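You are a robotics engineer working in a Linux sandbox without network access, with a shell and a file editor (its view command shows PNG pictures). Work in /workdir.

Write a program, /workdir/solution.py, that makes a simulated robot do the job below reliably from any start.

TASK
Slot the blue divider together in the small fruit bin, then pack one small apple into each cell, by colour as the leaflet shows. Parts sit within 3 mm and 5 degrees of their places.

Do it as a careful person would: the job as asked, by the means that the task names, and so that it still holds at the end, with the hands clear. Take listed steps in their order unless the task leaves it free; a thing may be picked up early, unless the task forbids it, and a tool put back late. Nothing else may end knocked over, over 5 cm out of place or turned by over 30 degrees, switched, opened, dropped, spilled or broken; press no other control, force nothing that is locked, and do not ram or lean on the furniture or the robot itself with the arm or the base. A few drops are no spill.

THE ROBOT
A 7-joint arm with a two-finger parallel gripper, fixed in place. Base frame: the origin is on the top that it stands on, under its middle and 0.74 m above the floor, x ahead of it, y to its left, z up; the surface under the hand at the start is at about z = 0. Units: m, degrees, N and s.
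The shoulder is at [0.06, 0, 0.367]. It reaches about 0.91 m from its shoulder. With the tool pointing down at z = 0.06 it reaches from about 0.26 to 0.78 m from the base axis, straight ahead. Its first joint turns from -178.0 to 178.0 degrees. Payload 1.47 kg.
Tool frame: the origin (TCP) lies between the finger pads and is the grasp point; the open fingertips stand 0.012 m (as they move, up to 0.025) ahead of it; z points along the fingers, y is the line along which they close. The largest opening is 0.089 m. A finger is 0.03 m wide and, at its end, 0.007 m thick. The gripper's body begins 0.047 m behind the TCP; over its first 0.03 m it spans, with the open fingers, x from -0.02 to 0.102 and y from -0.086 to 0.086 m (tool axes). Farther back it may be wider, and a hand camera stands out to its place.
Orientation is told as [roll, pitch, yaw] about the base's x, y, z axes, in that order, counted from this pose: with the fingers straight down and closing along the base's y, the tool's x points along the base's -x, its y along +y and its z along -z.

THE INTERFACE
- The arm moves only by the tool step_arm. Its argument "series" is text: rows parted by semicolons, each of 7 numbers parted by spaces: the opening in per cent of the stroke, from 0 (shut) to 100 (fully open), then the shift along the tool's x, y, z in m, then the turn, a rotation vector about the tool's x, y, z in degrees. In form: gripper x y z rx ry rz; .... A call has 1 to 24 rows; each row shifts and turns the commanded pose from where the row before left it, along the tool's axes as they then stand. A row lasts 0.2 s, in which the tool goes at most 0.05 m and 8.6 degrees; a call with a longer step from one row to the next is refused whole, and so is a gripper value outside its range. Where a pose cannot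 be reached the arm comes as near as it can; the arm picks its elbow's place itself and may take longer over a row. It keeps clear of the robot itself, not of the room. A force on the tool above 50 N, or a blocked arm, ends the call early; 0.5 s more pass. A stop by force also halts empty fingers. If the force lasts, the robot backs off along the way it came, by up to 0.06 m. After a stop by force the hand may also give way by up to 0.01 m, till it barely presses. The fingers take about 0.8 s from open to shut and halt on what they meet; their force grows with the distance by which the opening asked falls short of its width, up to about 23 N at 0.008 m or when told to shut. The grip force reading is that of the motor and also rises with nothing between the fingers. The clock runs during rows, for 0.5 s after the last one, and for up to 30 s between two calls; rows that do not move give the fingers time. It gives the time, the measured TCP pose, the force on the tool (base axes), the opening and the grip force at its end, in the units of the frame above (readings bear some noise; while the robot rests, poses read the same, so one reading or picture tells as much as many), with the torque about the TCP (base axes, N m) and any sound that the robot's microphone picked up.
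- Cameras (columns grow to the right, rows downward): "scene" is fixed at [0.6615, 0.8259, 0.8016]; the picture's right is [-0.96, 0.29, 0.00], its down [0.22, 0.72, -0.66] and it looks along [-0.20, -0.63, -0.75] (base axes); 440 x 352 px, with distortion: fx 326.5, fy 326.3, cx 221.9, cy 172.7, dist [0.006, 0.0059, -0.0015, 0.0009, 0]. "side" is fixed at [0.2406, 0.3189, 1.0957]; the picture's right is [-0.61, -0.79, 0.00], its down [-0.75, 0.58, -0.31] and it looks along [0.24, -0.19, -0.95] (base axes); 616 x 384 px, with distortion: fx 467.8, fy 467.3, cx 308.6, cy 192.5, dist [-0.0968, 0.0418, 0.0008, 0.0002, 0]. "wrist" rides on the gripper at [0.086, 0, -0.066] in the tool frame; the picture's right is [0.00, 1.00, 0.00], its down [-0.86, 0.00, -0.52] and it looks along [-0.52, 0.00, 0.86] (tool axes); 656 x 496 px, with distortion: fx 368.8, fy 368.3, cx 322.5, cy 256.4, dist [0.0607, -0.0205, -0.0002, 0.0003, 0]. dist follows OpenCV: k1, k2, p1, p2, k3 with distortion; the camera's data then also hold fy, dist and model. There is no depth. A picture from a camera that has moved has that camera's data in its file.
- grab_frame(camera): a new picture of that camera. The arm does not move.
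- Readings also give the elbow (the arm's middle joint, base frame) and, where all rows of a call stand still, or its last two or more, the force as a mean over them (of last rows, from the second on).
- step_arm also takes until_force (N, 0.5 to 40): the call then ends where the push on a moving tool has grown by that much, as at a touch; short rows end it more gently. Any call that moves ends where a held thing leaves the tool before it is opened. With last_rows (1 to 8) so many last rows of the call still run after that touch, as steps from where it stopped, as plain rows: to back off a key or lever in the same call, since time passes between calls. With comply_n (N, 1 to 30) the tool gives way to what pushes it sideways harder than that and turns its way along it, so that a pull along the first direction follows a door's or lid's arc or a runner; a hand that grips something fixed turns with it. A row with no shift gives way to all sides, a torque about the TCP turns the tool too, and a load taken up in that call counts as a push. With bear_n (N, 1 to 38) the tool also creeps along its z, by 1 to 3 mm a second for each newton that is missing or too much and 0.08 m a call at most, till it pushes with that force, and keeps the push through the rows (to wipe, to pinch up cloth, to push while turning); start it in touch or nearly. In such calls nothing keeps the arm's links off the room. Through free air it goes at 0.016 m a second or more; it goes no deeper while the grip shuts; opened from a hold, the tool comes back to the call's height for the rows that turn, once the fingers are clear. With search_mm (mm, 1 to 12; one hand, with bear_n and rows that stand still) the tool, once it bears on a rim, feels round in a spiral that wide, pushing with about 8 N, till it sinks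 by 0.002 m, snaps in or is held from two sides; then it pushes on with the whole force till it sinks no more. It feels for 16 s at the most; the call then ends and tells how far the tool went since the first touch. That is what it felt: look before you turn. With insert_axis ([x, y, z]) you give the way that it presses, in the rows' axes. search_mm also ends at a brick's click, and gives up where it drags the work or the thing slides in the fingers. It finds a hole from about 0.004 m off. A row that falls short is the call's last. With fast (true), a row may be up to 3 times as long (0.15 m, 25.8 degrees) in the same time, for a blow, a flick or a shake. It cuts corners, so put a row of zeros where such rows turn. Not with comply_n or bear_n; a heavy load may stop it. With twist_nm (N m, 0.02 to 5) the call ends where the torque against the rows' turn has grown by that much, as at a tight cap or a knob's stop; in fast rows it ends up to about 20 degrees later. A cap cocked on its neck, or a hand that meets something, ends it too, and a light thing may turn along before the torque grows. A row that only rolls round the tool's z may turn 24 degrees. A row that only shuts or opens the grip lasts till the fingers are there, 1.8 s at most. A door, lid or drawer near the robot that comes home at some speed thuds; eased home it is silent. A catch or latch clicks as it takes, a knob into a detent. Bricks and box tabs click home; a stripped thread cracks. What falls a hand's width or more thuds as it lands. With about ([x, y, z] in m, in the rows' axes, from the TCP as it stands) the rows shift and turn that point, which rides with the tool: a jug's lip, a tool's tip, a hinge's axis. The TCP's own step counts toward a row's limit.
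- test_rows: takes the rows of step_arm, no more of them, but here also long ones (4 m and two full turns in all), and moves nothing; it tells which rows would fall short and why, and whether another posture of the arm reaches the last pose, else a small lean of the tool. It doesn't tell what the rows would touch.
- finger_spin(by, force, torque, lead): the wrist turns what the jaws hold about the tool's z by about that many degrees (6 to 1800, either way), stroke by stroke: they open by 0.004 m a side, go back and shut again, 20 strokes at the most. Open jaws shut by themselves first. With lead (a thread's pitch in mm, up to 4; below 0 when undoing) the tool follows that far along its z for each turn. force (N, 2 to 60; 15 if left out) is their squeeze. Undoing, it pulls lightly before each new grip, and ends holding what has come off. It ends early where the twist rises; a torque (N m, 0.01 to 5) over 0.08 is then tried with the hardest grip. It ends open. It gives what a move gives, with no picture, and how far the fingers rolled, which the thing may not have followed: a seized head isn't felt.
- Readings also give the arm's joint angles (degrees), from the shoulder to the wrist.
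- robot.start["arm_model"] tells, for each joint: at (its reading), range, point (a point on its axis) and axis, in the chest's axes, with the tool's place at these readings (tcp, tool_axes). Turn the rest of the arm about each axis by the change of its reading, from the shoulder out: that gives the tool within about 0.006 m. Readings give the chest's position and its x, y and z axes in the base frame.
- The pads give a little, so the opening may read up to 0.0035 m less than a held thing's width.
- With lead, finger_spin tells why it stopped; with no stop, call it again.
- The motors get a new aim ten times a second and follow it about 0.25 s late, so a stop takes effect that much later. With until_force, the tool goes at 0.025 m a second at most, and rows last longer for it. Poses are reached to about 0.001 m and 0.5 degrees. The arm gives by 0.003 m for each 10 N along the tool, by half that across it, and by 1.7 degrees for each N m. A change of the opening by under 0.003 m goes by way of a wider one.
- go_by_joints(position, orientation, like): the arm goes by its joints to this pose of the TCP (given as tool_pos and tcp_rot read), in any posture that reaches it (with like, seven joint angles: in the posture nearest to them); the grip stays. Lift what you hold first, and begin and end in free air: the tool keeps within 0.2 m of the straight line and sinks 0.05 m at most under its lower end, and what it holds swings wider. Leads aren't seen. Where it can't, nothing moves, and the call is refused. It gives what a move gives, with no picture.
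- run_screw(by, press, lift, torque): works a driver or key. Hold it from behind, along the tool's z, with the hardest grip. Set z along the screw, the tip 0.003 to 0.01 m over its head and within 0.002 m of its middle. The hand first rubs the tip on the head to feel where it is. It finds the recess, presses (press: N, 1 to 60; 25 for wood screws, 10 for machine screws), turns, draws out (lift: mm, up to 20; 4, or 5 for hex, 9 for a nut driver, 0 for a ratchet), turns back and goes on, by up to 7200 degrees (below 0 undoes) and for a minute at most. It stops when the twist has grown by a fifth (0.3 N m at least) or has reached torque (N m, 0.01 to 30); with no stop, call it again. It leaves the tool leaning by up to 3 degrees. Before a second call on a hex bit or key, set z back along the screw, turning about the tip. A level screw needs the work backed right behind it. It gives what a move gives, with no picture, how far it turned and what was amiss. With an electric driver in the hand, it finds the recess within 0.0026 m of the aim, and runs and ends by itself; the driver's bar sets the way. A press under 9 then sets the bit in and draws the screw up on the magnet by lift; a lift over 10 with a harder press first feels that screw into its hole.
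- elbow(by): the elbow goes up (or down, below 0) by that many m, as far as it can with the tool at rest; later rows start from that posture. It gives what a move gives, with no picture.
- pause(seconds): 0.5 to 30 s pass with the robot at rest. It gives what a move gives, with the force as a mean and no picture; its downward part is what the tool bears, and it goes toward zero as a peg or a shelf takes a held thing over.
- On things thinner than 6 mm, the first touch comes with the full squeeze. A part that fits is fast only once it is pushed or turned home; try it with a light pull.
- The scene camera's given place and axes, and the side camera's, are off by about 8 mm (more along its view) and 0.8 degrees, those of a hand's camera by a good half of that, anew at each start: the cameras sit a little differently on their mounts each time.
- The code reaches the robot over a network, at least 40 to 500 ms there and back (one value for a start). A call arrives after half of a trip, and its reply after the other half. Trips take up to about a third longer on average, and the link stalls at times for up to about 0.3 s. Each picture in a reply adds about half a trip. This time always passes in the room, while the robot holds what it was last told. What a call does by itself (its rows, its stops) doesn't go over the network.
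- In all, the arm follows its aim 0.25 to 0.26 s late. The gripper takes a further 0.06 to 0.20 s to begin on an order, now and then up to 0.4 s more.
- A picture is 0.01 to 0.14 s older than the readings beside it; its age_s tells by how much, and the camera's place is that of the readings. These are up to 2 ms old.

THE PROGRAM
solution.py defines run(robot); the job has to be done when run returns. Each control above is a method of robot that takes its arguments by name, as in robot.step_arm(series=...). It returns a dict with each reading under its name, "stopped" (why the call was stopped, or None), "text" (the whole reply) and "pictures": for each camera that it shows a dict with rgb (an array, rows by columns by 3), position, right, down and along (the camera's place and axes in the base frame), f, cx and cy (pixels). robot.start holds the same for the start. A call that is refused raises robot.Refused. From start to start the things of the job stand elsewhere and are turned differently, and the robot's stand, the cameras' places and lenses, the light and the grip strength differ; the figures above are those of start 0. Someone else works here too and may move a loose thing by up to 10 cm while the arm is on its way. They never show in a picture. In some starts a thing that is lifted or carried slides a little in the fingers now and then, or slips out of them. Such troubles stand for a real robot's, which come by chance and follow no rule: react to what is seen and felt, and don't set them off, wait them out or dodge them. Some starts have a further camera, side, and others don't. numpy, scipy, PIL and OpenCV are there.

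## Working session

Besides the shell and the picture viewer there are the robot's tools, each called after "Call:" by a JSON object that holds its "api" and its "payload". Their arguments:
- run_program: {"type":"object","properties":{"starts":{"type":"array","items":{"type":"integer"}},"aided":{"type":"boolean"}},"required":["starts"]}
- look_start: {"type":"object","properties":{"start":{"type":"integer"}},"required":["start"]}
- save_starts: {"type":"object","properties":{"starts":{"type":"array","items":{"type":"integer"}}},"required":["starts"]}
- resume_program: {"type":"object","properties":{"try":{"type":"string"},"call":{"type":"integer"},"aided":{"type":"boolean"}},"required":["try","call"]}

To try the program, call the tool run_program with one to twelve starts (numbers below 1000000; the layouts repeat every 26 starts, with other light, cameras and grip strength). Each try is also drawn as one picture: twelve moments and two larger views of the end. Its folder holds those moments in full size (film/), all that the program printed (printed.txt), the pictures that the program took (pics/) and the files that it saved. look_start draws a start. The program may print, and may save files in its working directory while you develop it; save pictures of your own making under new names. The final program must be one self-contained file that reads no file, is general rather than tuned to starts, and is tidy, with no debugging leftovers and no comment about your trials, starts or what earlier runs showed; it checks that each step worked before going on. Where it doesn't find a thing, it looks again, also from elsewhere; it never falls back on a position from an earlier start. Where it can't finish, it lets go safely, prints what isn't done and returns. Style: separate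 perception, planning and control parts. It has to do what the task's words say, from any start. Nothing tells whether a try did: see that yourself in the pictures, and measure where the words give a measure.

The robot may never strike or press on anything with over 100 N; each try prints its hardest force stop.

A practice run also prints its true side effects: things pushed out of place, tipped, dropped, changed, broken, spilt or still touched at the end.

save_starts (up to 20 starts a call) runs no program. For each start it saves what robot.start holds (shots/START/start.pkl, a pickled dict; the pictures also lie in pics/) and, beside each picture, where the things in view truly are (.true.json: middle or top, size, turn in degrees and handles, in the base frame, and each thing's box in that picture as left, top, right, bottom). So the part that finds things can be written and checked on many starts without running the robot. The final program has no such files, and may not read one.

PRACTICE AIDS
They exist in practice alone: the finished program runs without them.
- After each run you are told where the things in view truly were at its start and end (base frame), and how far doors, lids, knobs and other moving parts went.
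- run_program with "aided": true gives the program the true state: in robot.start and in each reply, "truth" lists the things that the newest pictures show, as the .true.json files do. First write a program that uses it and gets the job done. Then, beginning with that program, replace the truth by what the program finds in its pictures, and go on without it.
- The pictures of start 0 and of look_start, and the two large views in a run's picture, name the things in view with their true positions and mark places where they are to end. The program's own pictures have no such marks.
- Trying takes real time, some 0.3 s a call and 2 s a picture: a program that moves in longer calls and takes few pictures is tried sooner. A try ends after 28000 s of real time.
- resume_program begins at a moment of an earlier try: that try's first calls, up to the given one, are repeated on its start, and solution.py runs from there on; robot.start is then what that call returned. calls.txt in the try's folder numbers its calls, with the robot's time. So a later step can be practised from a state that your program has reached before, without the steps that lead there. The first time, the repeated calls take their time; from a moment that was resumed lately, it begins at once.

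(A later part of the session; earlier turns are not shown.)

Call:
{"api": "run_program", "payload": {"starts": [260001,260004,260007,260010,260013,260016,260019,260022,260032], "aided": true}}

```text
start 260001: the program ran to its end; ended at 807 s after 446 calls; force stops 0; side effects: none; picture: runs/052_start260001/film.png
truly, at the start (base frame, m): small fruit bin middle [0.416, -0.265, 0.028], turned -22.0 degrees; long divider strip middle [0.821, -0.338, 0.03], turned -74.0 degrees; short divider strip middle [0.769, -0.353, 0.03], turned -74.0 degrees; long divider strip middle [0.717, -0.368, 0.03], turned -74.0 degrees; short divider strip middle [0.665, -0.383, 0.03], turned -74.0 degrees; small apple middle [0.117, -0.292, 0.03], turned 3.0 degrees; small apple middle [0.037, -0.298, 0.029], turned 70.0 degrees; small apple middle [-0.041, -0.303, 0.029], turned 137.0 degrees; small apple middle [0.123, -0.372, 0.029], turned -156.0 degrees; small apple middle [0.043, -0.376, 0.03], turned -89.0 degrees; small apple middle [-0.038, -0.381, 0.029], turned -22.0 degrees; small apple middle [0.127, -0.452, 0.03], turned 45.0 degrees; small apple middle [0.047, -0.458, 0.029], turned 112.0 degrees; small apple middle [-0.032, -0.462, 0.03], turned 179.0 degrees; apple tray middle [0.043, -0.377, 0.007], turned -177.0 degrees
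truly, at the end (base frame, m): small fruit bin middle [0.416, -0.265, 0.028], turned -22.0 degrees; long divider strip middle [0.401, -0.301, 0.025], turned -22.0 degrees; short divider strip middle [0.375, -0.249, 0.025], turned 68.0 degrees; long divider strip middle [0.43, -0.229, 0.025], turned -22.0 degrees; short divider strip middle [0.457, -0.281, 0.025], turned -112.0 degrees; small apple middle [0.117, -0.292, 0.03], turned 3.0 degrees; small apple middle [0.037, -0.298, 0.029], turned 70.0 degrees; small apple middle [-0.041, -0.303, 0.029], turned 137.0 degrees; small apple middle [0.123, -0.372, 0.029], turned -156.0 degrees; small apple middle [0.043, -0.376, 0.03], turned -89.0 degrees; small apple middle [-0.038, -0.381, 0.029], turned -22.0 degrees; small apple middle [0.127, -0.452, 0.03], turned 45.0 degrees; small apple middle [0.047, -0.458, 0.029], turned 112.0 degrees; small apple middle [-0.032, -0.462, 0.03], turned 179.0 degrees
Looking again, because dropped.
Looking again, because dropped.
Looking again, because dropped.
Looking again, because dropped.
The divider is in and the apples are packed.

start 260004: the program ran to its end; ended at 1779 s after 1034 calls; force stops 0; side effects: none; picture: runs/052_start260004/film.png
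truly, at the start (base frame, m): small fruit bin middle [0.392, 0.023, 0.028], turned 123.0 degrees; long divider strip middle [0.768, 0.261, 0.03], turned -58.0 degrees; short divider strip middle [0.722, 0.233, 0.03], turned -58.0 degrees; long divider strip middle [0.676, 0.204, 0.03], turned -58.0 degrees; short divider strip middle [0.63, 0.176, 0.03], turned -58.0 degrees; small apple middle [0.137, -0.133, 0.03], turned 67.0 degrees; small apple middle [0.106, -0.207, 0.029], turned 134.0 degrees; small apple middle [0.075, -0.28, 0.029], turned -159.0 degrees; small apple middle [0.211, -0.163, 0.029], turned -92.0 degrees; small apple middle [0.179, -0.237, 0.03], turned -25.0 degrees; small apple middle [0.147, -0.311, 0.029], turned 42.0 degrees; small apple middle [0.284, -0.196, 0.03], turned 109.0 degrees; small apple middle [0.254, -0.27, 0.029], turned 176.0 degrees; small apple middle [0.222, -0.342, 0.03], turned -117.0 degrees; packing leaflet middle [0.619, -0.215, 0.133], turned -132.0 degrees
truly, at the end (base frame, m): small fruit bin middle [0.376, 0.038, 0.028], turned 126.0 degrees; long divider strip middle [0.411, 0.062, 0.025], turned -56.0 degrees; short divider strip middle [0.72, 0.234, 0.03], turned -58.0 degrees; long divider strip middle [0.345, 0.015, 0.025], turned 126.0 degrees; short divider strip middle [0.432, 0.097, 0.007], turned -54.0 degrees; small apple middle [0.137, -0.133, 0.03], turned 67.0 degrees; small apple middle [0.106, -0.207, 0.029], turned 134.0 degrees; small apple middle [0.075, -0.28, 0.029], turned -159.0 degrees; small apple middle [0.211, -0.163, 0.029], turned -92.0 degrees; small apple middle [0.179, -0.237, 0.03], turned -25.0 degrees; small apple middle [0.147, -0.311, 0.029], turned 42.0 degrees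; small apple middle [0.284, -0.196, 0.03], turned 109.0 degrees; small apple middle [0.254, -0.27, 0.029], turned 176.0 degrees; small apple middle [0.222, -0.342, 0.03], turned -117.0 degrees
Looking again, because dropped.
Looking again, because dropped.
Looking again, because dropped.
Looking again, because the arm stopped: stopped in row 1: the held thing left the tool; the commanded pose is now the measured one.
Looking again, because the strip did not enter its grooves.
Looking again, because no way to get at the strip was found.
Looking again, because no way to get at the strip was found.
Looking again, because no way to get at the strip was found.
Stopped, because a short strip could not be set into its grooves. Not done: the divider, packing the apples.

start 260007: the program ran to its end; ended at 606 s after 398 calls; force stops 0; side effects: none; picture: runs/052_start260007/film.png
truly, at the start (base frame, m): small fruit bin middle [0.362, 0.278, 0.028], turned -178.0 degrees; long divider strip middle [-0.027, 0.355, 0.03], turned 63.0 degrees; short divider strip middle [0.021, 0.33, 0.03], turned 63.0 degrees; long divider strip middle [0.069, 0.306, 0.03], turned 63.0 degrees; short divider strip middle [0.117, 0.281, 0.03], turned 63.0 degrees; small apple middle [0.581, 0.186, 0.03], turned -179.0 degrees; small apple middle [0.661, 0.188, 0.029], turned -112.0 degrees; small apple middle [0.74, 0.19, 0.029], turned -45.0 degrees; small apple middle [0.579, 0.267, 0.029], turned 22.0 degrees; small apple middle [0.659, 0.267, 0.03], turned 89.0 degrees; small apple middle [0.74, 0.268, 0.029], turned 156.0 degrees; small apple middle [0.579, 0.347, 0.03], turned -137.0 degrees; small apple middle [0.659, 0.349, 0.029], turned -70.0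 degrees; small apple middle [0.738, 0.349, 0.03], turned -3.0 degrees
truly, at the end (base frame, m): small fruit bin middle [0.361, 0.278, 0.028], turned -178.0 degrees; long divider strip middle [0.36, 0.317, 0.025], turned 1.0 degrees; short divider strip middle [0.318, 0.277, 0.025], turned 92.0 degrees; long divider strip middle [0.363, 0.239, 0.025], turned 2.0 degrees; short divider strip middle [0.286, 0.276, 0.045], turned 86.0 degrees; small apple middle [0.581, 0.186, 0.03], turned -179.0 degrees; small apple middle [0.661, 0.188, 0.029], turned -112.0 degrees; small apple middle [0.74, 0.19, 0.029], turned -45.0 degrees; small apple middle [0.579, 0.267, 0.029], turned 22.0 degrees; small apple middle [0.659, 0.267, 0.03], turned 89.0 degrees; small apple middle [0.74, 0.268, 0.029], turned 156.0 degrees; small apple middle [0.579, 0.347, 0.03], turned -137.0 degrees; small apple middle [0.659, 0.349, 0.029], turned -70.0 degrees; small apple middle [0.738, 0.349, 0.03], turned -3.0 degrees; strip rack middle [0.053, 0.314, 0.012], turned -27.0 degrees; packing leaflet middle [0.365, 0.607, 0.133], turned -1.0 degrees
Looking again, because dropped.
Looking again, because dropped.
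Looking again, because dropped.
Stopped, because a short strip was not found. Not done: the divider, packing the apples.

start 260010: the program ran to its end; ended at 825 s after 484 calls; force stops 0; side effects: none; picture: runs/052_start260010/film.png
truly, at the start (base frame, m): small fruit bin middle [0.378, 0.049, 0.028], turned 131.0 degrees; long divider strip middle [0.651, 0.3, 0.03], turned -28.0 degrees; short divider strip middle [0.625, 0.253, 0.03], turned -28.0 degrees; long divider strip middle [0.6, 0.205, 0.03], turned -28.0 degrees; short divider strip middle [0.574, 0.158, 0.03], turned -28.0 degrees; small apple middle [0.225, -0.086, 0.03], turned 47.0 degrees; small apple middle [0.17, -0.145, 0.029], turned 114.0 degrees; small apple middle [0.116, -0.202, 0.029], turned -179.0 degrees; small apple middle [0.284, -0.14, 0.029], turned -112.0 degrees; small apple middle [0.228, -0.198, 0.03], turned -45.0 degrees; small apple middle [0.172, -0.257, 0.029], turned 22.0 degrees; small apple middle [0.459, -0.246, 0.026], turned -26.0 degrees; small apple middle [0.287, -0.255, 0.029], turned 156.0 degrees; small apple middle [0.232, -0.312, 0.03], turned -137.0 degrees; packing leaflet middle [0.707, -0.105, 0.133], turned -125.0 degrees; apple tray middle [0.228, -0.199, 0.007], turned -133.0 degrees
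truly, at the end (base frame, m): small fruit bin middle [0.379, 0.05, 0.028], turned 131.0 degrees; long divider strip middle [0.408, 0.076, 0.025], turned 131.0 degrees; short divider strip middle [0.407, 0.018, 0.025], turned 41.0 degrees; long divider strip middle [0.349, 0.025, 0.025], turned -49.0 degrees; short divider strip middle [0.35, 0.084, 0.025], turned 41.0 degrees; small apple middle [0.225, -0.086, 0.03], turned 47.0 degrees; small apple middle [0.17, -0.145, 0.029], turned 114.0 degrees; small apple middle [0.116, -0.202, 0.029], turned -179.0 degrees; small apple middle [0.284, -0.14, 0.029], turned -112.0 degrees; small apple middle [0.228, -0.198, 0.03], turned -45.0 degrees; small apple middle [0.172, -0.257, 0.029], turned 22.0 degrees; small apple middle [0.459, -0.246, 0.026], turned -26.0 degrees; small apple middle [0.287, -0.255, 0.029], turned 156.0 degrees; small apple middle [0.232, -0.312, 0.03], turned -137.0 degrees; strip rack middle [0.616, 0.232, 0.012], turned -119.0 degrees
Looking again, because dropped.
Looking again, because dropped.
Looking again, because the arm stopped: stopped in row 10: the held thing left the tool; the commanded pose is now the measured one.
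Looking again, because dropped.
Looking again, because dropped.
The divider is in and the apples are packed.

start 260013: the program ran to its end; ended at 549 s after 319 calls; force stops 0; side effects: none; picture: runs/052_start260013/film.png
truly, at the start (base frame, m): small fruit bin middle [0.389, -0.234, 0.028], turned 179.0 degrees; long divider strip middle [0.753, -0.133, 0.03], turned -83.0 degrees; short divider strip middle [0.699, -0.14, 0.03], turned -83.0 degrees; long divider strip middle [0.646, -0.146, 0.03], turned -83.0 degrees; short divider strip middle [0.592, -0.153, 0.03], turned -83.0 degrees; small apple middle [0.078, -0.172, 0.03], turned 10.0 degrees; small apple middle [-0.001, -0.188, 0.029], turned 77.0 degrees; small apple middle [-0.078, -0.202, 0.029], turned 144.0 degrees; small apple middle [0.093, -0.251, 0.029], turned -149.0 degrees; small apple middle [0.014, -0.265, 0.03], turned -82.0 degrees; small apple middle [-0.065, -0.279, 0.029], turned -15.0 degrees; small apple middle [0.183, -0.378, 0.026], turned -119.0 degrees; small apple middle [0.028, -0.345, 0.029], turned 119.0 degrees; small apple middle [-0.05, -0.359, 0.03], turned -174.0 degrees; strip rack middle [0.673, -0.143, 0.012], turned -173.0 degrees
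truly, at the end (base frame, m): small fruit bin middle [0.39, -0.231, 0.028], turned 179.0 degrees; long divider strip middle [0.364, -0.269, 0.052], turned -5.0 degrees; short divider strip middle [0.701, -0.14, 0.03], turned -83.0 degrees; long divider strip middle [0.39, -0.192, 0.025], turned -1.0 degrees; short divider strip middle [0.591, -0.154, 0.03], turned -84.0 degrees; small apple middle [0.078, -0.172, 0.03], turned 10.0 degrees; small apple middle [-0.001, -0.188, 0.029], turned 77.0 degrees; small apple middle [-0.078, -0.202, 0.029], turned 144.0 degrees; small apple middle [0.093, -0.251, 0.029], turned -149.0 degrees; small apple middle [0.014, -0.265, 0.03], turned -82.0 degrees; small apple middle [-0.065, -0.279, 0.029], turned -15.0 degrees; small apple middle [0.183, -0.378, 0.026], turned -119.0 degrees; small apple middle [0.028, -0.345, 0.029], turned 119.0 degrees; small apple middle [-0.05, -0.359, 0.03], turned -174.0 degrees
Looking again, because dropped.
Looking again, because dropped.
Looking again, because it slipped out of the fingers.
Stopped, because a long strip was not found. Not done: the divider, packing the apples.

start 260016: the program ran to its end; ended at 642 s after 398 calls; force stops 0; side effects: none; picture: runs/052_start260016/film.png
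truly, at the start (base frame, m): small fruit bin middle [0.437, -0.257, 0.028], turned -4.0 degrees; long divider strip middle [0.818, -0.298, 0.03], turned -80.0 degrees; short divider strip middle [0.765, -0.308, 0.03], turned -80.0 degrees; long divider strip middle [0.712, -0.318, 0.03], turned -80.0 degrees; short divider strip middle [0.659, -0.328, 0.03], turned -80.0 degrees; small apple middle [0.129, -0.199, 0.03], turned 15.0 degrees; small apple middle [0.052, -0.221, 0.029], turned 82.0 degrees; small apple middle [-0.024, -0.241, 0.029], turned 149.0 degrees; small apple middle [0.151, -0.276, 0.029], turned -144.0 degrees; small apple middle [0.073, -0.297, 0.03], turned -77.0 degrees; small apple middle [-0.005, -0.317, 0.029], turned -10.0 degrees; small apple middle [0.17, -0.354, 0.03], turned 57.0 degrees; small apple middle [0.094, -0.376, 0.029], turned 124.0 degrees; small apple middle [0.017, -0.395, 0.03], turned -169.0 degrees
truly, at the end (base frame, m): small fruit bin middle [0.438, -0.257, 0.028], turned -4.0 degrees; long divider strip middle [0.436, -0.296, 0.025], turned -4.0 degrees; short divider strip middle [0.394, -0.253, 0.025], turned -95.0 degrees; long divider strip middle [0.441, -0.218, 0.025], turned -4.0 degrees; short divider strip middle [0.483, -0.261, 0.025], turned -94.0 degrees; small apple middle [0.129, -0.199, 0.03], turned 15.0 degrees; small apple middle [0.052, -0.221, 0.029], turned 82.0 degrees; small apple middle [-0.024, -0.241, 0.029], turned 149.0 degrees; small apple middle [0.151, -0.276, 0.029], turned -144.0 degrees; small apple middle [0.073, -0.297, 0.03], turned -77.0 degrees; small apple middle [-0.005, -0.317, 0.029], turned -10.0 degrees; small apple middle [0.17, -0.354, 0.03], turned 57.0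 degrees; small apple middle [0.094, -0.376, 0.029], turned 124.0 degrees; small apple middle [0.017, -0.395, 0.03], turned -169.0 degrees
Looking again, because dropped.
Looking again, because dropped.
Looking again, because dropped.
Looking again, because dropped.
The divider is in and the apples are packed.

start 260019: the program ran to its end; ended at 981 s after 522 calls; force stops 0; side effects: none; picture: runs/052_start260019/film.png
truly, at the start (base frame, m): small fruit bin middle [0.415, -0.317, 0.028], turned 169.0 degrees; long divider strip middle [0.825, -0.245, 0.03], turned -106.0 degrees; short divider strip middle [0.773, -0.23, 0.03], turned -106.0 degrees; long divider strip middle [0.722, -0.216, 0.03], turned -106.0 degrees; short divider strip middle [0.67, -0.201, 0.03], turned -106.0 degrees; small apple middle [0.186, -0.284, 0.03], turned -1.0 degrees; small apple middle [0.105, -0.283, 0.029], turned 66.0 degrees; small apple middle [0.026, -0.282, 0.029], turned 133.0 degrees; small apple middle [0.185, -0.364, 0.029], turned -160.0 degrees; small apple middle [0.105, -0.362, 0.03], turned -93.0 degrees; small apple middle [0.024, -0.36, 0.029], turned -26.0 degrees; small apple middle [0.182, -0.444, 0.03], turned 41.0 degrees; small apple middle [0.103, -0.444, 0.029], turned 108.0 degrees; small apple middle [0.023, -0.441, 0.03], turned 175.0 degrees; apple tray middle [0.105, -0.363, 0.007], turned 179.0 degrees; packing leaflet middle [0.445, -0.611, 0.133], turned 178.0 degrees
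truly, at the end (base frame, m): small fruit bin middle [0.416, -0.317, 0.028], turned 169.0 degrees; long divider strip middle [0.409, -0.355, 0.025], turned -11.0 degrees; short divider strip middle [0.373, -0.309, 0.025], turned -101.0 degrees; long divider strip middle [0.424, -0.278, 0.025], turned -11.0 degrees; short divider strip middle [0.46, -0.325, 0.025], turned -101.0 degrees; small apple middle [0.186, -0.284, 0.03], turned -1.0 degrees; small apple middle [0.105, -0.283, 0.029], turned 66.0 degrees; small apple middle [0.026, -0.282, 0.029], turned 133.0 degrees; small apple middle [0.185, -0.364, 0.029], turned -160.0 degrees; small apple middle [0.105, -0.362, 0.03], turned -93.0 degrees; small apple middle [0.024, -0.36, 0.029], turned -26.0 degrees; small apple middle [0.182, -0.444, 0.03], turned 41.0 degrees; small apple middle [0.103, -0.444, 0.029], turned 108.0 degrees; small apple middle [0.023, -0.441, 0.03], turned 175.0 degrees; apple tray middle [0.105, -0.363, 0.007], turned 179.0 degrees
Looking again, because the arm stopped: stopped in row 13: the held thing left the tool; the commanded pose is now the measured one.
Looking again, because dropped.
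Looking again, because dropped.
Looking again, because dropped.
Looking again, because the strip did not enter its grooves.
Looking again, because the strip did not enter its grooves.
Looking again, because dropped.
The divider is in and the apples are packed.

start 260022: the program ran to its end; ended at 571 s after 320 calls; force stops 0; side effects: none; picture: runs/052_start260022/film.png
truly, at the start (base frame, m): small fruit bin middle [0.323, 0.329, 0.028], turned 80.0 degrees; long divider strip middle [-0.042, 0.313, 0.03], turned 81.0 degrees; short divider strip middle [0.011, 0.304, 0.03], turned 81.0 degrees; long divider strip middle [0.064, 0.295, 0.03], turned 81.0 degrees; short divider strip middle [0.118, 0.286, 0.03], turned 81.0 degrees; small apple middle [0.573, 0.202, 0.03], turned 150.0 degrees; small apple middle [0.643, 0.163, 0.029], turned -143.0 degrees; small apple middle [0.712, 0.124, 0.029], turned -76.0 degrees; small apple middle [0.612, 0.272, 0.029], turned -9.0 degrees; small apple middle [0.681, 0.232, 0.03], turned 58.0 degrees; small apple middle [0.751, 0.192, 0.029], turned 125.0 degrees; small apple middle [0.653, 0.341, 0.03], turned -168.0 degrees; small apple middle [0.722, 0.303, 0.029], turned -101.0 degrees; small apple middle [0.791, 0.263, 0.03], turned -34.0 degrees; apple tray middle [0.682, 0.232, 0.007], turned -30.0 degrees
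truly, at the end (base frame, m): small fruit bin middle [0.323, 0.329, 0.028], turned 80.0 degrees; long divider strip middle [0.285, 0.336, 0.025], turned 80.0 degrees; short divider strip middle [0.332, 0.373, 0.025], turned -10.0 degrees; long divider strip middle [0.362, 0.323, 0.025], turned 80.0 degrees; short divider strip middle [0.316, 0.286, 0.025], turned -10.0 degrees; small apple middle [0.573, 0.202, 0.03], turned 150.0 degrees; small apple middle [0.643, 0.163, 0.029], turned -143.0 degrees; small apple middle [0.712, 0.124, 0.029], turned -76.0 degrees; small apple middle [0.612, 0.272, 0.029], turned -9.0 degrees; small apple middle [0.681, 0.232, 0.03], turned 58.0 degrees; small apple middle [0.751, 0.192, 0.029], turned 125.0 degrees; small apple middle [0.653, 0.341, 0.03], turned -168.0 degrees; small apple middle [0.722, 0.303, 0.029], turned -101.0 degrees; small apple middle [0.791, 0.263, 0.03], turned -34.0 degrees; packing leaflet middle [0.356, 0.61, 0.133], turned 0.0 degrees; strip rack middle [0.037, 0.3, 0.012], turned -10.0 degrees
Looking again, because dropped.
Looking again, because dropped.
Looking again, because dropped.
Looking again, because dropped.
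Looking again, because the fingers missed the strip.
The divider is in and the apples are packed.

start 260032: the program ran to its end; ended at 835 s after 465 calls; force stops 0; side effects: none; picture: runs/052_start260032/film.png
truly, at the start (base frame, m): small fruit bin middle [0.304, -0.15, 0.028], turned -95.0 degrees; long divider strip middle [0.303, 0.253, 0.03], turned -17.0 degrees; short divider strip middle [0.287, 0.202, 0.03], turned -17.0 degrees; long divider strip middle [0.271, 0.15, 0.03], turned -17.0 degrees; short divider strip middle [0.256, 0.098, 0.03], turned -17.0 degrees; small apple middle [0.235, -0.385, 0.03], turned 90.0 degrees; small apple middle [0.236, -0.466, 0.029], turned 157.0 degrees; small apple middle [0.236, -0.545, 0.029], turned -136.0 degrees; small apple middle [0.315, -0.384, 0.029], turned -69.0 degrees; small apple middle [0.315, -0.465, 0.03], turned -2.0 degrees; small apple middle [0.18, -0.643, 0.025], turned -119.0 degrees; small apple middle [0.395, -0.385, 0.03], turned 132.0 degrees; small apple middle [0.396, -0.465, 0.029], turned -161.0 degrees; small apple middle [0.396, -0.544, 0.03], turned -94.0 degrees; packing leaflet middle [0.572, -0.103, 0.133], turned -89.0 degrees; strip rack middle [0.279, 0.176, 0.012], turned -107.0 degrees
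truly, at the end (base frame, m): small fruit bin middle [0.304, -0.15, 0.028], turned -95.0 degrees; long divider strip middle [0.343, -0.153, 0.025], turned -95.0 degrees; short divider strip middle [0.3, -0.193, 0.025], turned -5.0 degrees; long divider strip middle [0.265, -0.146, 0.025], turned -95.0 degrees; short divider strip middle [0.308, -0.106, 0.025], turned -5.0 degrees; small apple middle [0.235, -0.385, 0.03], turned 90.0 degrees; small apple middle [0.236, -0.466, 0.029], turned 157.0 degrees; small apple middle [0.236, -0.545, 0.029], turned -136.0 degrees; small apple middle [0.315, -0.384, 0.029], turned -69.0 degrees; small apple middle [0.315, -0.465, 0.03], turned -2.0 degrees; small apple middle [0.18, -0.643, 0.025], turned -119.0 degrees; small apple middle [0.395, -0.385, 0.03], turned 132.0 degrees; small apple middle [0.396, -0.465, 0.029], turned -161.0 degrees; small apple middle [0.396, -0.544, 0.03], turned -94.0 degrees; packing leaflet middle [0.572, -0.103, 0.133], turned -89.0 degrees
Looking again, because dropped.
Looking again, because dropped.
Looking again, because it slipped out of the fingers.
Looking again, because dropped.
Looking again, because dropped.
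The divider is in and the apples are packed.
```

```bash
cd /workdir && ls && wc -l src/*.py && ls runs/052* -d
```

```text
__pycache__
dev
dig.sh
ed.py
final_v1.py
final_v2.py
lg.sh
lib.py
mk.sh
mkdrop.sh
mkfinal.py
mkres.sh
mkresa.sh
mont.py
pics
runs
shots
show.py
slides.py
solution.py
src
src_bak_021
src_bak_027
src_bak_043
start0
truth.py
   216 src/00_head.py
   707 src/10_see.py
   640 src/20_plan.py
   115 src/30_move.py
   708 src/40_job.py
    63 src/90_dev.py
  2449 total
runs/052_start260001
runs/052_start260004
runs/052_start260007
runs/052_start260010
runs/052_start260013
runs/052_start260016
runs/052_start260019
runs/052_start260022
runs/052_start260032
```

```bash
cd /workdir && cat src/40_job.py
```

```text
# ======================================================================================
# The job
# ======================================================================================

TRIES = 5
CENTRED = 0.0015              # how far from its cell's middle an apple may be left
NUDGE = 0.004                 # up to this far it is only shifted, not taken anew

# What the hand holds: its pose in the tool, points of its shape, the least opening that it leaves
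# and how it was taken.
Load = namedtuple("Load", "in_hand points least_width grasp")


class Scout:
    """Finds the things with the cameras, and keeps track of where they are."""

    def __init__(self, robot, arm, planner):
        self.arm, self.planner = arm, planner
        self.first_pictures = {name: picture for name, picture in robot.start["pictures"].items() if name != "wrist"}
        self.mounts = {}
        self.load = None
        self.bin = self.bin_view = self.strip_left_at = None
        self.racked, self.rack_slots, self.filled_slots = [], [], []
        self.sightings = []

    # ---- looking ---------------------------------------------------------------------

    def travel(self, goal):
        """Moves the tool to the goal through free air. An arm that gets in its own way is set upright first."""
        opening = round(self.arm.width, 3) if self.load else self.arm.opening
        for _ in range(2):
            poses = self.planner.route(self.arm.aim, goal, opening, self.load and self.load.points)
            if self.arm.send(poses + poses[-1:]):
                return
            if "blocked" not in self.arm.stopped:
                break
            note("!! BLOCKED", self.arm.joints, to_polar(self.arm.pose))
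            self.get_ready()
        raise Setback("the arm stopped: %s" % self.arm.stopped)

    def get_ready(self):
        """Takes the arm up into the open air, with its elbow upright."""
        ready = ready_pose(self.arm.pose)
        self.arm.send(self.arm.path((self.arm.pose.at_height(ready.p[2]), 0.04)))
        self.arm.take_posture(ready, self.planner.posture(ready))

    def look(self, camera="wrist"):
        return View(self.arm.picture(camera), self.mounts.get(camera))

    def look_at(self, target, distance, near=None, **wishes):
        if self.load:
            wishes.update(opening=self.arm.width, load=self.load.points)
        else:
            self.arm.opening = OPEN
        goal = self.planner.view_pose(target, distance, near or self.arm.aim, **wishes)
        self.travel(goal)
        if not self.load:
            self.straighten_elbow(goal)
        return self.look()

    def straighten_elbow(self, here):
        """Swings the elbow upright if it has strayed: here, or in the open air if there is no room here."""
        posture = self.planner.posture(here)
        note("  joints", self.arm.joints - posture)
        if np.abs(posture - self.arm.joints).max() > 20 and self.planner.can_swing(self.arm.joints, posture):
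            self.arm.take_posture(here, posture)
        if np.abs(posture - self.arm.joints).max() > 60:
            note("!! POSTURE")
            self.travel(ready_pose(here))
            self.get_ready()
            self.travel(here)
            note("  joints after", self.arm.joints - posture)

    def wide_views(self, last_place):
        """Ever more views in which to search for a thing."""
        if last_place is None:
            yield from (View(picture, self.mounts.get(name)) for name, picture in self.first_pictures.items())
        else:
            with contextlib.suppress(Setback):
                yield self.look_at(last_place, 0.45)
        yield from (self.look(name) for name in self.first_pictures)
        for radius, slant, azimuths in ((0.40, 0, (0, 45, 90, -45, -90)), (0.70, 0.7, (-75, -45, -15, 15, 45, 75))):
            for around in azimuths:
                place = from_polar([around, radius, 0, 0, 0, 0]).p
                with contextlib.suppress(Setback):
                    yield self.look_at(place, 0.48, facing=unit(UP - slant * turn("z", around)[:, 0]))

    def locate(self, what, places, spot, measure):
        """What measure finds at one of the places, or else at one that spot sees in a wide view."""
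        wide = (place for view in self.wide_views(places[0] if places else None) for place in spot(view)
                if in_work_area(getattr(place, "p", place)))
        for place in itertools.chain(places, wide):
            try:
                found = measure(place)
            except Setback:
                continue
            if found is not None:
                return found
        raise Unfinished("%s was not found" % what)

    # ---- the first round ---------------------------------------------------------------

    def survey(self):
        """Finds the bin, reads the leaflet and calibrates the cameras."""
        self.get_ready()
        self.bin = self.locate("the bin", [], self.bin_places, self.rough_bin)
        self.align_fixed_cameras()
        leaflet_view, (plan, order) = self.locate("the leaflet", [], self.leaflet_places, self.study_leaflet)
        self.bin, self.mounts["wrist"] = self.locate("the bin", [self.bin.p], self.bin_places, self.calibrate)
        self.align_fixed_cameras()
        leaflet_view.set_mount(self.mounts["wrist"])
        self.planner.leaflet = spot_leaflet(leaflet_view, self.planner.leaflet.p, 0.025) or self.planner.leaflet
        self.planner.leaflet_margin = 0.002
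        self.bin = turned_like(self.bin, self.planner.leaflet)
        note("bin", self.bin.p, self.bin.heading, self.mounts["wrist"], "leaflet", self.planner.leaflet.apply([0, 0.1025, 0]), "".join(c[0] for c in plan.values()), order)
        return plan, order

    def align_fixed_cameras(self):
        for name, picture in self.first_pictures.items():
            self.mounts[name] = align_on_bin(View(picture), self.bin)

    def bin_places(self, view):
        pose = spot_bin(view)
        return [] if pose is None else [pose.p]

    def rough_bin(self, place):
        return spot_bin(self.look_at(place + BIN_RIM * UP, 0.38))

    def calibrate(self, place):
        """The bin's pose and the hand camera's mount, from views round, beside and close over it."""
        side = np.sign(to_polar(self.arm.aim)[3]) or 1.0
        views, rough = [], None
        for wrist, distance, aside in ((90, 0.36, 0), (90, 0.33, 0.12), (90, 0.33, -0.12), (90, 0.2, 0),
                                       (-90, 0.2, 0), (-90, 0.33, 0.12), (-90, 0.33, -0.12)):
            near = from_polar([azimuth(place), 0.4, 0.3, side * wrist, 0, 0])
            views.append(self.look_at(place + BIN_RIM * UP + aside * near.R[:, 1], distance, near,
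                                      turn_cost=0.1, lean_cost=0.3 if distance < 0.25 else 0.03))
            rough = rough or spot_bin(views[0])
            if rough is None:
                return None
            place = rough.p
        return calibrate_on_bin(views, rough)

    def leaflet_places(self, view):
        pose = spot_leaflet(view, self.bin.p, 0.5)
        return [] if pose is None else [pose]

    def study_leaflet(self, rough):
        """A view of the leaflet from the front and what it says; the planner learns its place."""
        self.planner.leaflet, self.planner.leaflet_margin = rough, 0.04
        view = self.look_at(rough.apply(on_sheet([0.03, 0.14])), 0.38, facing=rough.R @ np.cross(*on_sheet(np.eye(2))))
        self.planner.leaflet, self.planner.leaflet_margin = spot_leaflet(view, rough.p, 0.15), 0.015
        reading = self.planner.leaflet and read_leaflet(view, self.planner.leaflet)
        return reading and (view, reading)

    # ---- the things, as they are now -----------------------------------------------------

    def inspect_bin(self):
        def measure(place):
            view = self.look_at(place * [1, 1, 0] + BIN_RIM * UP, 0.31)
            pose = fit_bin(view, self.bin)
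            if pose is None:
                rough = spot_bin(view)
                pose = rough and fit_bin(view, turned_like(rough, self.bin).at_height(self.bin.p[2]))
            return pose and (pose, view)

        before = self.bin  # DEV
        self.bin, self.bin_view = self.locate("the bin", [self.bin.p], self.bin_places, measure)
        note("bin moved", before.local(self.bin.p) * 1000, round(self.bin.heading - before.heading, 2))

    def packed_apples(self):
        """The apples in the bin by their cells: from the last look at it, and closer ones where in doubt."""
        packed = self.apples_by_cell(self.bin_view)
        for cell in CELLS:
            if cell not in packed and not cell_is_empty(self.bin_view, self.bin, cell):
                note("closer look at", cell)
                packed = {**self.apples_by_cell(self.look_at(self.bin.apply(cell_middle(cell)), 0.22)), **packed}
        return packed

    def apples_by_cell(self, view):
        apples = find_apples(view, self.bin.p[2] + BIN_FLOOR + APPLE_MIDDLE)
        apples.sort(key=lambda apple: len(apple.outline))
        return {cell_at(self.bin.local(apple.middle)): apple for apple in apples if self.in_bin(apple.middle)}

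    def packed_apple(self, apple):
        """A packed apple, measured from right above."""
        view = self.look_at(apple.middle, 0.2)
        return measure_apple(view, apple.colour, apple.middle, finely=True) if bin_is_there(view, self.bin) else None

    def in_bin(self, points):
        return (np.abs(self.bin.local(points)[..., :2]) < BIN_OUTER).all(-1)

    def on_leaflet(self, view, points):
        return behind_leaflet(view, self.planner.leaflet, points)

    def strips_in_place(self):
        return self.racked + [Strip(slot.kind, self.bin @ slot.pose) for slot in self.filled_slots]

    def fixtures(self):
        """Points on the bin, on the rack and on the strips that are in place."""
        strips = [strip.pose.apply(strip_face(strip.kind)) for strip in self.strips_in_place()]
        rack = [slot.apply(rack_slot()) for slot in self.rack_slots]
        return np.vstack([self.bin.apply(bin_surface()), *rack, *strips])

    def clutter(self):
        """Points on the fixtures, on the racked strips however they may have come to lean, and on the apples."""
        leaning = [(strip.pose @ rolled(lean - roll_of(strip.pose), -0.005)).apply(strip_face(strip.kind))
                   for strip in self.racked for lean in RACK_PLAY * SIDES]
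        ball = APPLE_RADIUS * grid([-0.7, 0, 0.7], [-0.7, 0, 0.7], [0, 1.2])
        return np.vstack([self.fixtures(), *leaning, *[apple.middle + ball for apple in self.sightings]])

    def racked_strips(self, view):
        """The strips that the view shows standing in the rack; they are remembered for later."""
        strips = find_standing_strips(view, self.bin.p[2] + RACK_FLOOR)
        strips = [strip for strip in strips if not self.in_bin(strip.pose.p)]
        self.racked = [strip for strip in self.racked if not strip_is_gone(view, strip)]
        for strip in strips:
            self.forget_strip(strip)
            offsets = np.abs([strip.pose.local(slot.p) for slot in self.rack_slots] or np.zeros((0, 3)))
            if (offsets[:, 0] > 0.015).any():
                self.rack_slots = []
            if not self.rack_slots or offsets[:, 1].min() > 0.015:
                self.rack_slots.append(upright(*strip.pose.p, strip.pose.heading))
        self.racked += strips
        note("strips", [(s.kind, s.pose.p, round(float(s.pose.heading), 1), round(roll_of(s.pose))) for s in strips])
        return strips

    def forget_strip(self, strip):
        self.racked = [other for other in self.racked if abs(strip.pose.local(other.pose.p)[1]) > 0.025]

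    def stray_strip(self, kind, view, place):
        """The strip of the kind that has fallen near the place, if the view shows one; else None."""
        def outline(view, place, reach, slack):
            return stray_outline(view, self.strips_in_place(), slack, self.bin, self.planner.leaflet,
                                 lambda point: level_distance(point, place) < reach)

        first = outline(view, place, 0.25, 0.006)
        if first is None:
            return None
        rough = stray_place(first)
        views = [self.look_at(rough.p, 0.34, facing=unit(UP + slant * rough.R[:, 1])) for slant in (0, -0.4, 0.4)]
        for seen in [view] + views:
            self.loose_apples(seen)
            self.racked_strips(seen)
        for slack in (0.006, 0.010, 0.014):
            strip = fit_stray_strip(list(filter(None, [outline(seen, rough.p, 0.15, slack) for seen in views])), kind)
            if strip:
                return strip
        return None

    def find_strip(self, kind):
        """The next strip of the kind: one that fell or was laid down, or else the nearest in the rack."""
        def spot(view):
            def keep(points):
                near = (np.linalg.norm(points - self.bin.p, axis=1) < 0.6) & in_work_area(points)
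                return near & ~self.in_bin(points) & ~self.on_leaflet(view, points)

            place = spot_colour(view, "blue", RACK_FLOOR + STRIP_HEIGHT / 2, keep)
            return [] if place is None else [place]

        def measure(place):
            for distance in (0.37, 0.44):
                view = self.look_at(place, distance)
                wanted = [strip for strip in self.racked_strips(view) if strip.kind == kind]
                if self.strip_left_at is not None or (not wanted and distance > 0.4):
                    stray = self.stray_strip(kind, view, place)
                    if stray:
                        return stray
                if wanted:
                    return min(wanted, key=lambda strip: np.linalg.norm(strip.pose.p[:2] - SHOULDER))
                place = ([spotted for spotted in spot(view) if level_distance(spotted, place) < 0.25] + [place])[0]
            return None

        places = [] if self.strip_left_at is None else [self.strip_left_at]
        if self.rack_slots:
            in_rack = [strip.pose for strip in self.racked] or self.rack_slots
            places += [np.mean([pose.p for pose in in_rack], axis=0), self.bin.p]
        return self.locate("a %s strip" % kind, places, spot, measure)

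    def loose_apples(self, view):
        """The apples outside the bin in the view; they are remembered for later."""
        apples = [apple for apple in find_apples(view, self.bin.p[2] + TRAY_FLOOR + APPLE_MIDDLE)
                  if not self.in_bin(apple.middle) and not self.on_leaflet(view, apple.middle)]
        for apple in apples:
            self.forget_apple_at(apple.middle)
        self.sightings += apples
        return apples

    def forget_apple_at(self, place):
        self.sightings = [apple for apple in self.sightings if level_distance(apple.middle, place) > 0.04]

    def find_apple(self, colour):
        """An apple of the colour outside the bin, measured from right above, and its neighbours."""
        def nearest_first(apples):
            places = [apple.middle for apple in apples if apple.colour == colour]
< truncated lines 296-421 >
....p - first.p, round(wrap(last.heading - first.heading)), to_polar(first))
            self.arm.send(self.arm.path((last.at_height(self.arm.aim.p[2]), 0.002)),
                          bear_n=3, insert_axis=(-UP @ first.R).round(4).tolist())
            note("  dragged", self.arm.error_from(last) * [1e3, 1e3, 1e3, 1, 1, 1])
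        self.lift_clear()

    # ---- the divider -------------------------------------------------------------------

    def build_divider(self):
        self.scout.inspect_bin()
        for slot in SLOTS:
            if not any(self.attempt(self.fill_slot, slot) for _ in range(3 * TRIES)):
                raise Unfinished("a %s strip could not be set into its grooves" % slot.kind)
            self.scout.filled_slots.append(slot)
            self.scout.strip_left_at = None

    def fill_slot(self, slot):
        """Takes the next step towards a strip in the slot; true once one stands all the way down in it."""
        if self.scout.strip_left_at is not None:
            self.scout.inspect_bin()
            if slot_is_filled(self.scout.bin_view, self.scout.bin, slot) and self.press_home(slot):
                return True
        strip = self.scout.find_strip(slot.kind)
        try:
            if not strip.stray:
                self.take_racked_strip(strip, slot)
            elif not self.take_stray_strip(strip, slot):
                self.lay_strip_on_corner(strip, slot)
                return False
            self.insert_strip(slot)
        finally:
            self.scout.strip_left_at = self.arm.pose.p * [1, 1, 0] + BIN_RIM / 2 * UP
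        self.scout.inspect_bin()
        return slot_is_filled(self.scout.bin_view, self.scout.bin, slot) and self.press_home(slot)

    def take_racked_strip(self, strip, slot):
        grasp = self.planner.strip_grasp(strip, self.scout.bin @ slot.pose)
        self.approach(grasp)
        if not strip_is_there(self.scout.look(), strip) and self.planner.times_tried(grasp.pose) < 2:
            raise Setback("the strip is no longer in its place")
        self.scout.forget_strip(strip)
        self.pinch_strip(strip, grasp)

    def take_stray_strip(self, strip, slot):
        """Takes it by its top edge if the fingers can get at that; false if they cannot."""
        try:
            grasp = self.planner.scoop_grasp(strip, self.scout.bin @ slot.pose, self.scout.clutter())
        except OutOfReach:
            return False
        self.approach(grasp)
        self.scout.look()  # DEV
        self.pinch_strip(strip, grasp)
        self.renew_grip(strip.kind)
        return True

    def renew_grip(self, kind):
        """Stands the held strip on the bin's rim and grips it anew, level and at the full depth."""
        in_hand = self.scout.load.in_hand
        goal = self.carry_to(lambda: self.planner.strip_placing(
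            in_hand, kind, *[chord.shifted(STRIP_HEIGHT / 2 * UP) for chord in corner_chords(self.scout.bin)]))
        self.arm.settle(goal.shifted(0.04 * UP))
        self.arm.feel(3, (goal.shifted(0.02 * UP), 0.005), (goal.shifted(-0.006 * UP), 0.0015))
        note("on rim", self.arm.error_from(goal) * [1e3, 1e3, 1e3, 1, 1, 1])
        self.arm.grip(0.008)
        self.arm.settle(goal)
        self.arm.grip(0)
        self.arm.rise(0.06)

    def pinch_strip(self, strip, grasp):
        if self.arm.feel(4 if strip.stray else 6, (grasp.pose, 0.005)):
            raise Setback("the fingers met something beside the strip")
        self.pick_up("strip", grasp, strip_corners(strip.kind), 0.001, 0.011)

    def lay_strip_on_corner(self, strip, slot):
        """Lifts a fallen strip by its long edges and lays it where a finger can get under it.

        One that leaves the fingers no room is only dragged into the open.
        """
        try:
            grasp = self.planner.edge_grasp(strip, self.scout.clutter())
        except OutOfReach:
            self.drag(*self.planner.freeing_drag(strip, self.scout.clutter()))
            return
        self.planner.failed_lifts.append(grasp.pose.apply([0, 0, fingertip(grasp.opening)]))
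        self.approach(grasp)
        if self.arm.feel(3, (grasp.pose.shifted(-0.012 * grasp.pose.R[:, 2]), 0.005), (grasp.pose, 0.001)):
            note("touched", self.arm.error_from(grasp.pose) * [1e3, 1e3, 1e3, 1, 1, 1])
            if self.arm.error_from(grasp.pose)[2] < -0.010:
                raise Setback("the fingers met something beside the strip")
            self.arm.rise(0.001)
        self.scout.look()  # DEV
        self.pick_up("strip", grasp, strip_corners(strip.kind), 0.001, STRIP_HEIGHT + 0.0012)
        self.planner.failed_lifts.clear()
        goal = self.carry_to(lambda: self.planner.corner_placing(
            strip, self.scout.load.in_hand, self.scout.bin, self.scout.bin @ slot.pose, self.scout.clutter()))
        self.arm.settle(goal.shifted(0.03 * UP))
        self.arm.feel(2.5, (goal.shifted(0.008 * UP), 0.004), (goal.shifted(-0.01 * UP), 0.001))
        note("laid", self.arm.error_from(goal) * [1e3, 1e3, 1e3, 1, 1, 1], self.arm.width)
        self.release(STRIP_HEIGHT + 0.01)

    def insert_strip(self, slot):
        in_hand = self.scout.load.in_hand
        for _ in range(3):
            goal = self.carry_to(lambda: self.planner.strip_placing(in_hand, slot.kind, self.scout.bin @ slot.pose))
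            try:
                goal = self.thread_strip(goal, slot)
                break
            except Setback:
                note("THREADING", __import__("sys").exc_info()[1])
                if not self.holding():
                    raise
                self.arm.move(goal.shifted(0.11 * UP), 0.005)
                self.scout.inspect_bin()
        else:
            raise Setback("the strip did not enter its grooves")
        self.arm.feel(6, (goal.shifted(0.006 * UP), 0.004), (goal.shifted(-0.003 * UP), 0.002))
        note("inserted", self.arm.error_from(goal) * [1e3, 1e3, 1e3, 1, 1, 1])
        self.scout.look()  # DEV
        self.release(0.018)

    def thread_strip(self, goal, slot):
        """Feels the strip's ends past the rim and into their grooves; gives the goal as corrected."""
        home, height, step = self.scout.bin @ slot.pose, 0.064, 0.004
        self.arm.settle(goal.shifted(0.072 * UP))
        self.arm.probe(self.arm.aim, 8)
        free = self.arm.wrench
        for _ in range(24):
            if self.arm.probe(goal.shifted(height * UP), 8):
                raise Setback("the strip stands on something")
            push, torque = (self.arm.wrench - free) @ home.R
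            torque = torque + np.cross(home.local(goal.p), push)
            relief = strip_relief(push, torque, slot.kind, height > 0.042)
            note("  thread", round(height * 1000), push.round(1), torque.round(2), (self.arm.error_from(goal) * [1e3, 1e3, 1e3, 1, 1, 1]).round(1), relief and "RELIEF %s %.2f" % (relief.p * 1000, relief.heading))
            if relief is None:
                height -= step
                if height < 0.03:
                    return goal
            else:
                self.arm.probe(goal.shifted((height + step) * UP), 8)
                goal = home @ relief @ home.inverse() @ goal
                self.arm.probe(goal.shifted((height + step) * UP), 8)
        raise Setback("the strip's ends find no way in")

    def press_home(self, slot):
        """Presses the strip down with the shut fingers; true if it then stands on the bin's floor."""
        self.arm.opening = 0
        for places, allowed in (([0.0], 0.0015), ([-0.085, 0.085, 0.0], 0.003)):
            for along in places:
                goal = self.planner.pressing(self.scout.bin @ slot.pose @ upright(along, 0, STRIP_HEIGHT / 2, 0))
                self.scout.travel(goal.shifted(0.04 * UP))
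                self.arm.feel(8, (goal.shifted(0.006 * UP), 0.005), (goal.shifted(-0.004 * UP), 0.0015))
                height = self.arm.pose.p[2] - goal.p[2]
                note("pressed", along, round(height * 1000, 1))
                self.arm.move(goal.shifted(0.05 * UP))
            if height < allowed:
                return True
        return False

    # ---- the apples --------------------------------------------------------------------

    def pack_apples(self, plan, order):
        cells, moves = sorted(CELLS, key=lambda cell: order.index(plan[cell])), Counter()
        if not any(self.attempt(self.pack_next_apple, plan, cells, moves) for _ in range(2 * TRIES * len(CELLS))):
            raise Unfinished("the apples could not all be packed")
        if len(self.centred) < len(CELLS):
            raise Unfinished("an apple does not stay in the middle of its cell")

    def pack_next_apple(self, plan, cells, moves):
        """Looks into the bin and packs or rights one apple; true if there is nothing left to do."""
        packed = self.review_cells()
        off_middle = [cell for cell in packed if cell not in self.centred and moves[cell, cell] < TRIES]
        move = next_apple_move(plan, cells, packed, off_middle)
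        if move is None:
            return True
        source, cell = move
        moves[move] += 1
        if moves[move] > TRIES:
            raise Unfinished("a %s apple could not be set into its cell" % plan[cell])
        self.centred.pop(source, None)
        hold, middle = self.last_holds.pop(source, None), self.scout.bin.apply(cell_middle(cell))
        if hold and max(level_distance(place, middle) for place in (hold.pose.p, packed[source].middle)) < NUDGE:
            self.nudge_apple(packed[source], hold, middle)
            return False
        if source is None:
            self.take_loose_apple(plan[cell], cell)
        else:
            self.take_packed_apple(packed[source], source, cell)
        self.set_apple_down(cell)
        return False

    def review_cells(self):
        """The apples in the bin by their cells; those not known to be centred are measured from close by."""
        self.scout.inspect_bin()
        packed = self.scout.packed_apples()
        note("packed", " ".join("%s%s%s" % (a.colour[0], c, np.round(1000 * (self.scout.bin.local(a.middle) - cell_middle(c))[:2], 1)) for c, a in packed.items()))
        places = {cell: self.scout.bin.local(apple.middle) for cell, apple in packed.items()}
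        self.centred = {cell: place for cell, place in self.centred.items()
                        if cell in places and level_distance(place, places[cell]) < CENTRED}
        for cell in [cell for cell in packed if cell not in self.centred]:
            packed[cell] = self.scout.packed_apple(packed[cell]) or packed[cell]
            note("close", cell, 1000 * (self.scout.bin.local(packed[cell].middle) - cell_middle(cell)), "apple-truth", _truth_offset(packed[cell].middle))
            if level_distance(self.scout.bin.local(packed[cell].middle), cell_middle(cell)) < CENTRED:
                self.centred[cell] = places[cell]
        return packed

    def take_loose_apple(self, colour, cell):
        apple = None
        for _ in range(3):
            before, (apple, others) = apple, self.scout.find_apple(colour)
            grasp = self.planner.apple_grasp(apple, others, self.scout.fixtures(), self.scout.bin, cell)
            note("apple", colour, apple.middle)
            self.approach(grasp)
            found_twice = before is not None and level_distance(before.middle, apple.middle) < 0.002
            if found_twice or apple_is_there(self.scout.look(), apple):
                break
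            note("APPLE NOT THERE")
            self.arm.move(grasp.high)
        else:
            raise Setback("the apple does not stay in its place")
        self.grasp_apple(grasp)
        self.scout.forget_apple_at(apple.middle)

    def take_packed_apple(self, apple, source, cell):
        """Takes an apple that is in the bin. One that leaves the fingers no room is rolled from the walls."""
        try:
            if is_perched(apple):
                grasp = self.planner.apple_grasp(apple, [], self.scout.fixtures(), self.scout.bin, cell)
            else:
                grasp = self.planner.cell_grasp(apple, self.scout.bin, source, cell)
            self.approach(grasp)
            self.grasp_apple(grasp)
        except Setback:
            inward = (self.scout.bin.apply(cell_middle(source)) - apple.middle) * [1, 1, 0]
            if self.scout.load is None and not is_perched(apple) and np.linalg.norm(inward) > 0.005:
                self.lift_clear()
                self.drag(*self.planner.dragging(apple.middle - inward / 2 + 0.03 * UP, 2 * inward))
            raise

    def grasp_apple(self, grasp):
        if self.arm.feel(5, (grasp.pose, 0.005)) and self.arm.pose.p[2] - grasp.pose.p[2] > 0.005:
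            raise Setback("the fingers met something beside the apple")
        self.pick_up("apple", grasp, grid(*[[-0.02, 0.02]] * 2, [-0.02, APPLE_RADIUS]), 0.04, 0.063)

    def nudge_apple(self, apple, hold, middle):
        """Grips the apple just as it was let go and shifts it, which undoes whatever made it miss the middle."""
        grasp = hold._replace(in_hand=hold.pose.inverse() @ upright(*apple.middle, 0))
        note("nudge")
        self.approach(grasp)
        self.grasp_apple(grasp)
        self.lower_apple(upright(*middle, 0) @ self.scout.load.in_hand.inverse(), hold.opening)

    def set_apple_down(self, cell):
        in_hand = self.scout.load.in_hand
        self.carry_to(lambda: self.planner.apple_placing(in_hand, self.scout.bin, cell)[0])
        goal, widest = self.planner.apple_placing(in_hand, self.scout.bin, cell)
        play = np.clip(widest - 0.002 - self.arm.width, 0.003, 0.008)
        opening = self.arm.width + play
        note("set down", cell, self.arm.width, "widest", widest, "wrist", wrist_turn(goal))
        let_go_at = self.lower_apple(goal, opening)
        if play > 0.006:
            self.last_holds[cell] = Grasp(let_go_at.at_height(goal.p[2]), in_hand, opening)

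    def lower_apple(self, goal, opening):
        """Feels the held apple down to the floor and lets it go; gives the tool's pose at that moment."""
        self.arm.settle(goal.shifted(0.056 * UP))
        self.arm.feel(2.5, (goal.shifted(0.006 * UP), 0.005), (goal.shifted(-0.008 * UP), 0.001))
        if self.arm.pose.p[2] - goal.p[2] > 0.010:
            raise Setback("the apple met something above the cell's floor")
        self.arm.settle(goal.at_height(self.arm.pose.p[2] + 0.0003))
        note("settled", self.arm.error_from(goal) * [1e3, 1e3, 1e3, 1, 1, 1])
        let_go_at = self.arm.pose
        self.release(opening)
        return let_go_at


def run(robot):
    job = Job(robot)
    try:
        job.do()
    except Exception as reason:
        note(__import__("traceback").format_exc())
        print("Stopped, because %s. Not done: %s." % (reason, ", ".join(job.left)))
    else:
        print("The divider is in and the apples are packed.")
    with contextlib.suppress(Setback, robot.Refused):
        job.withdraw()
```

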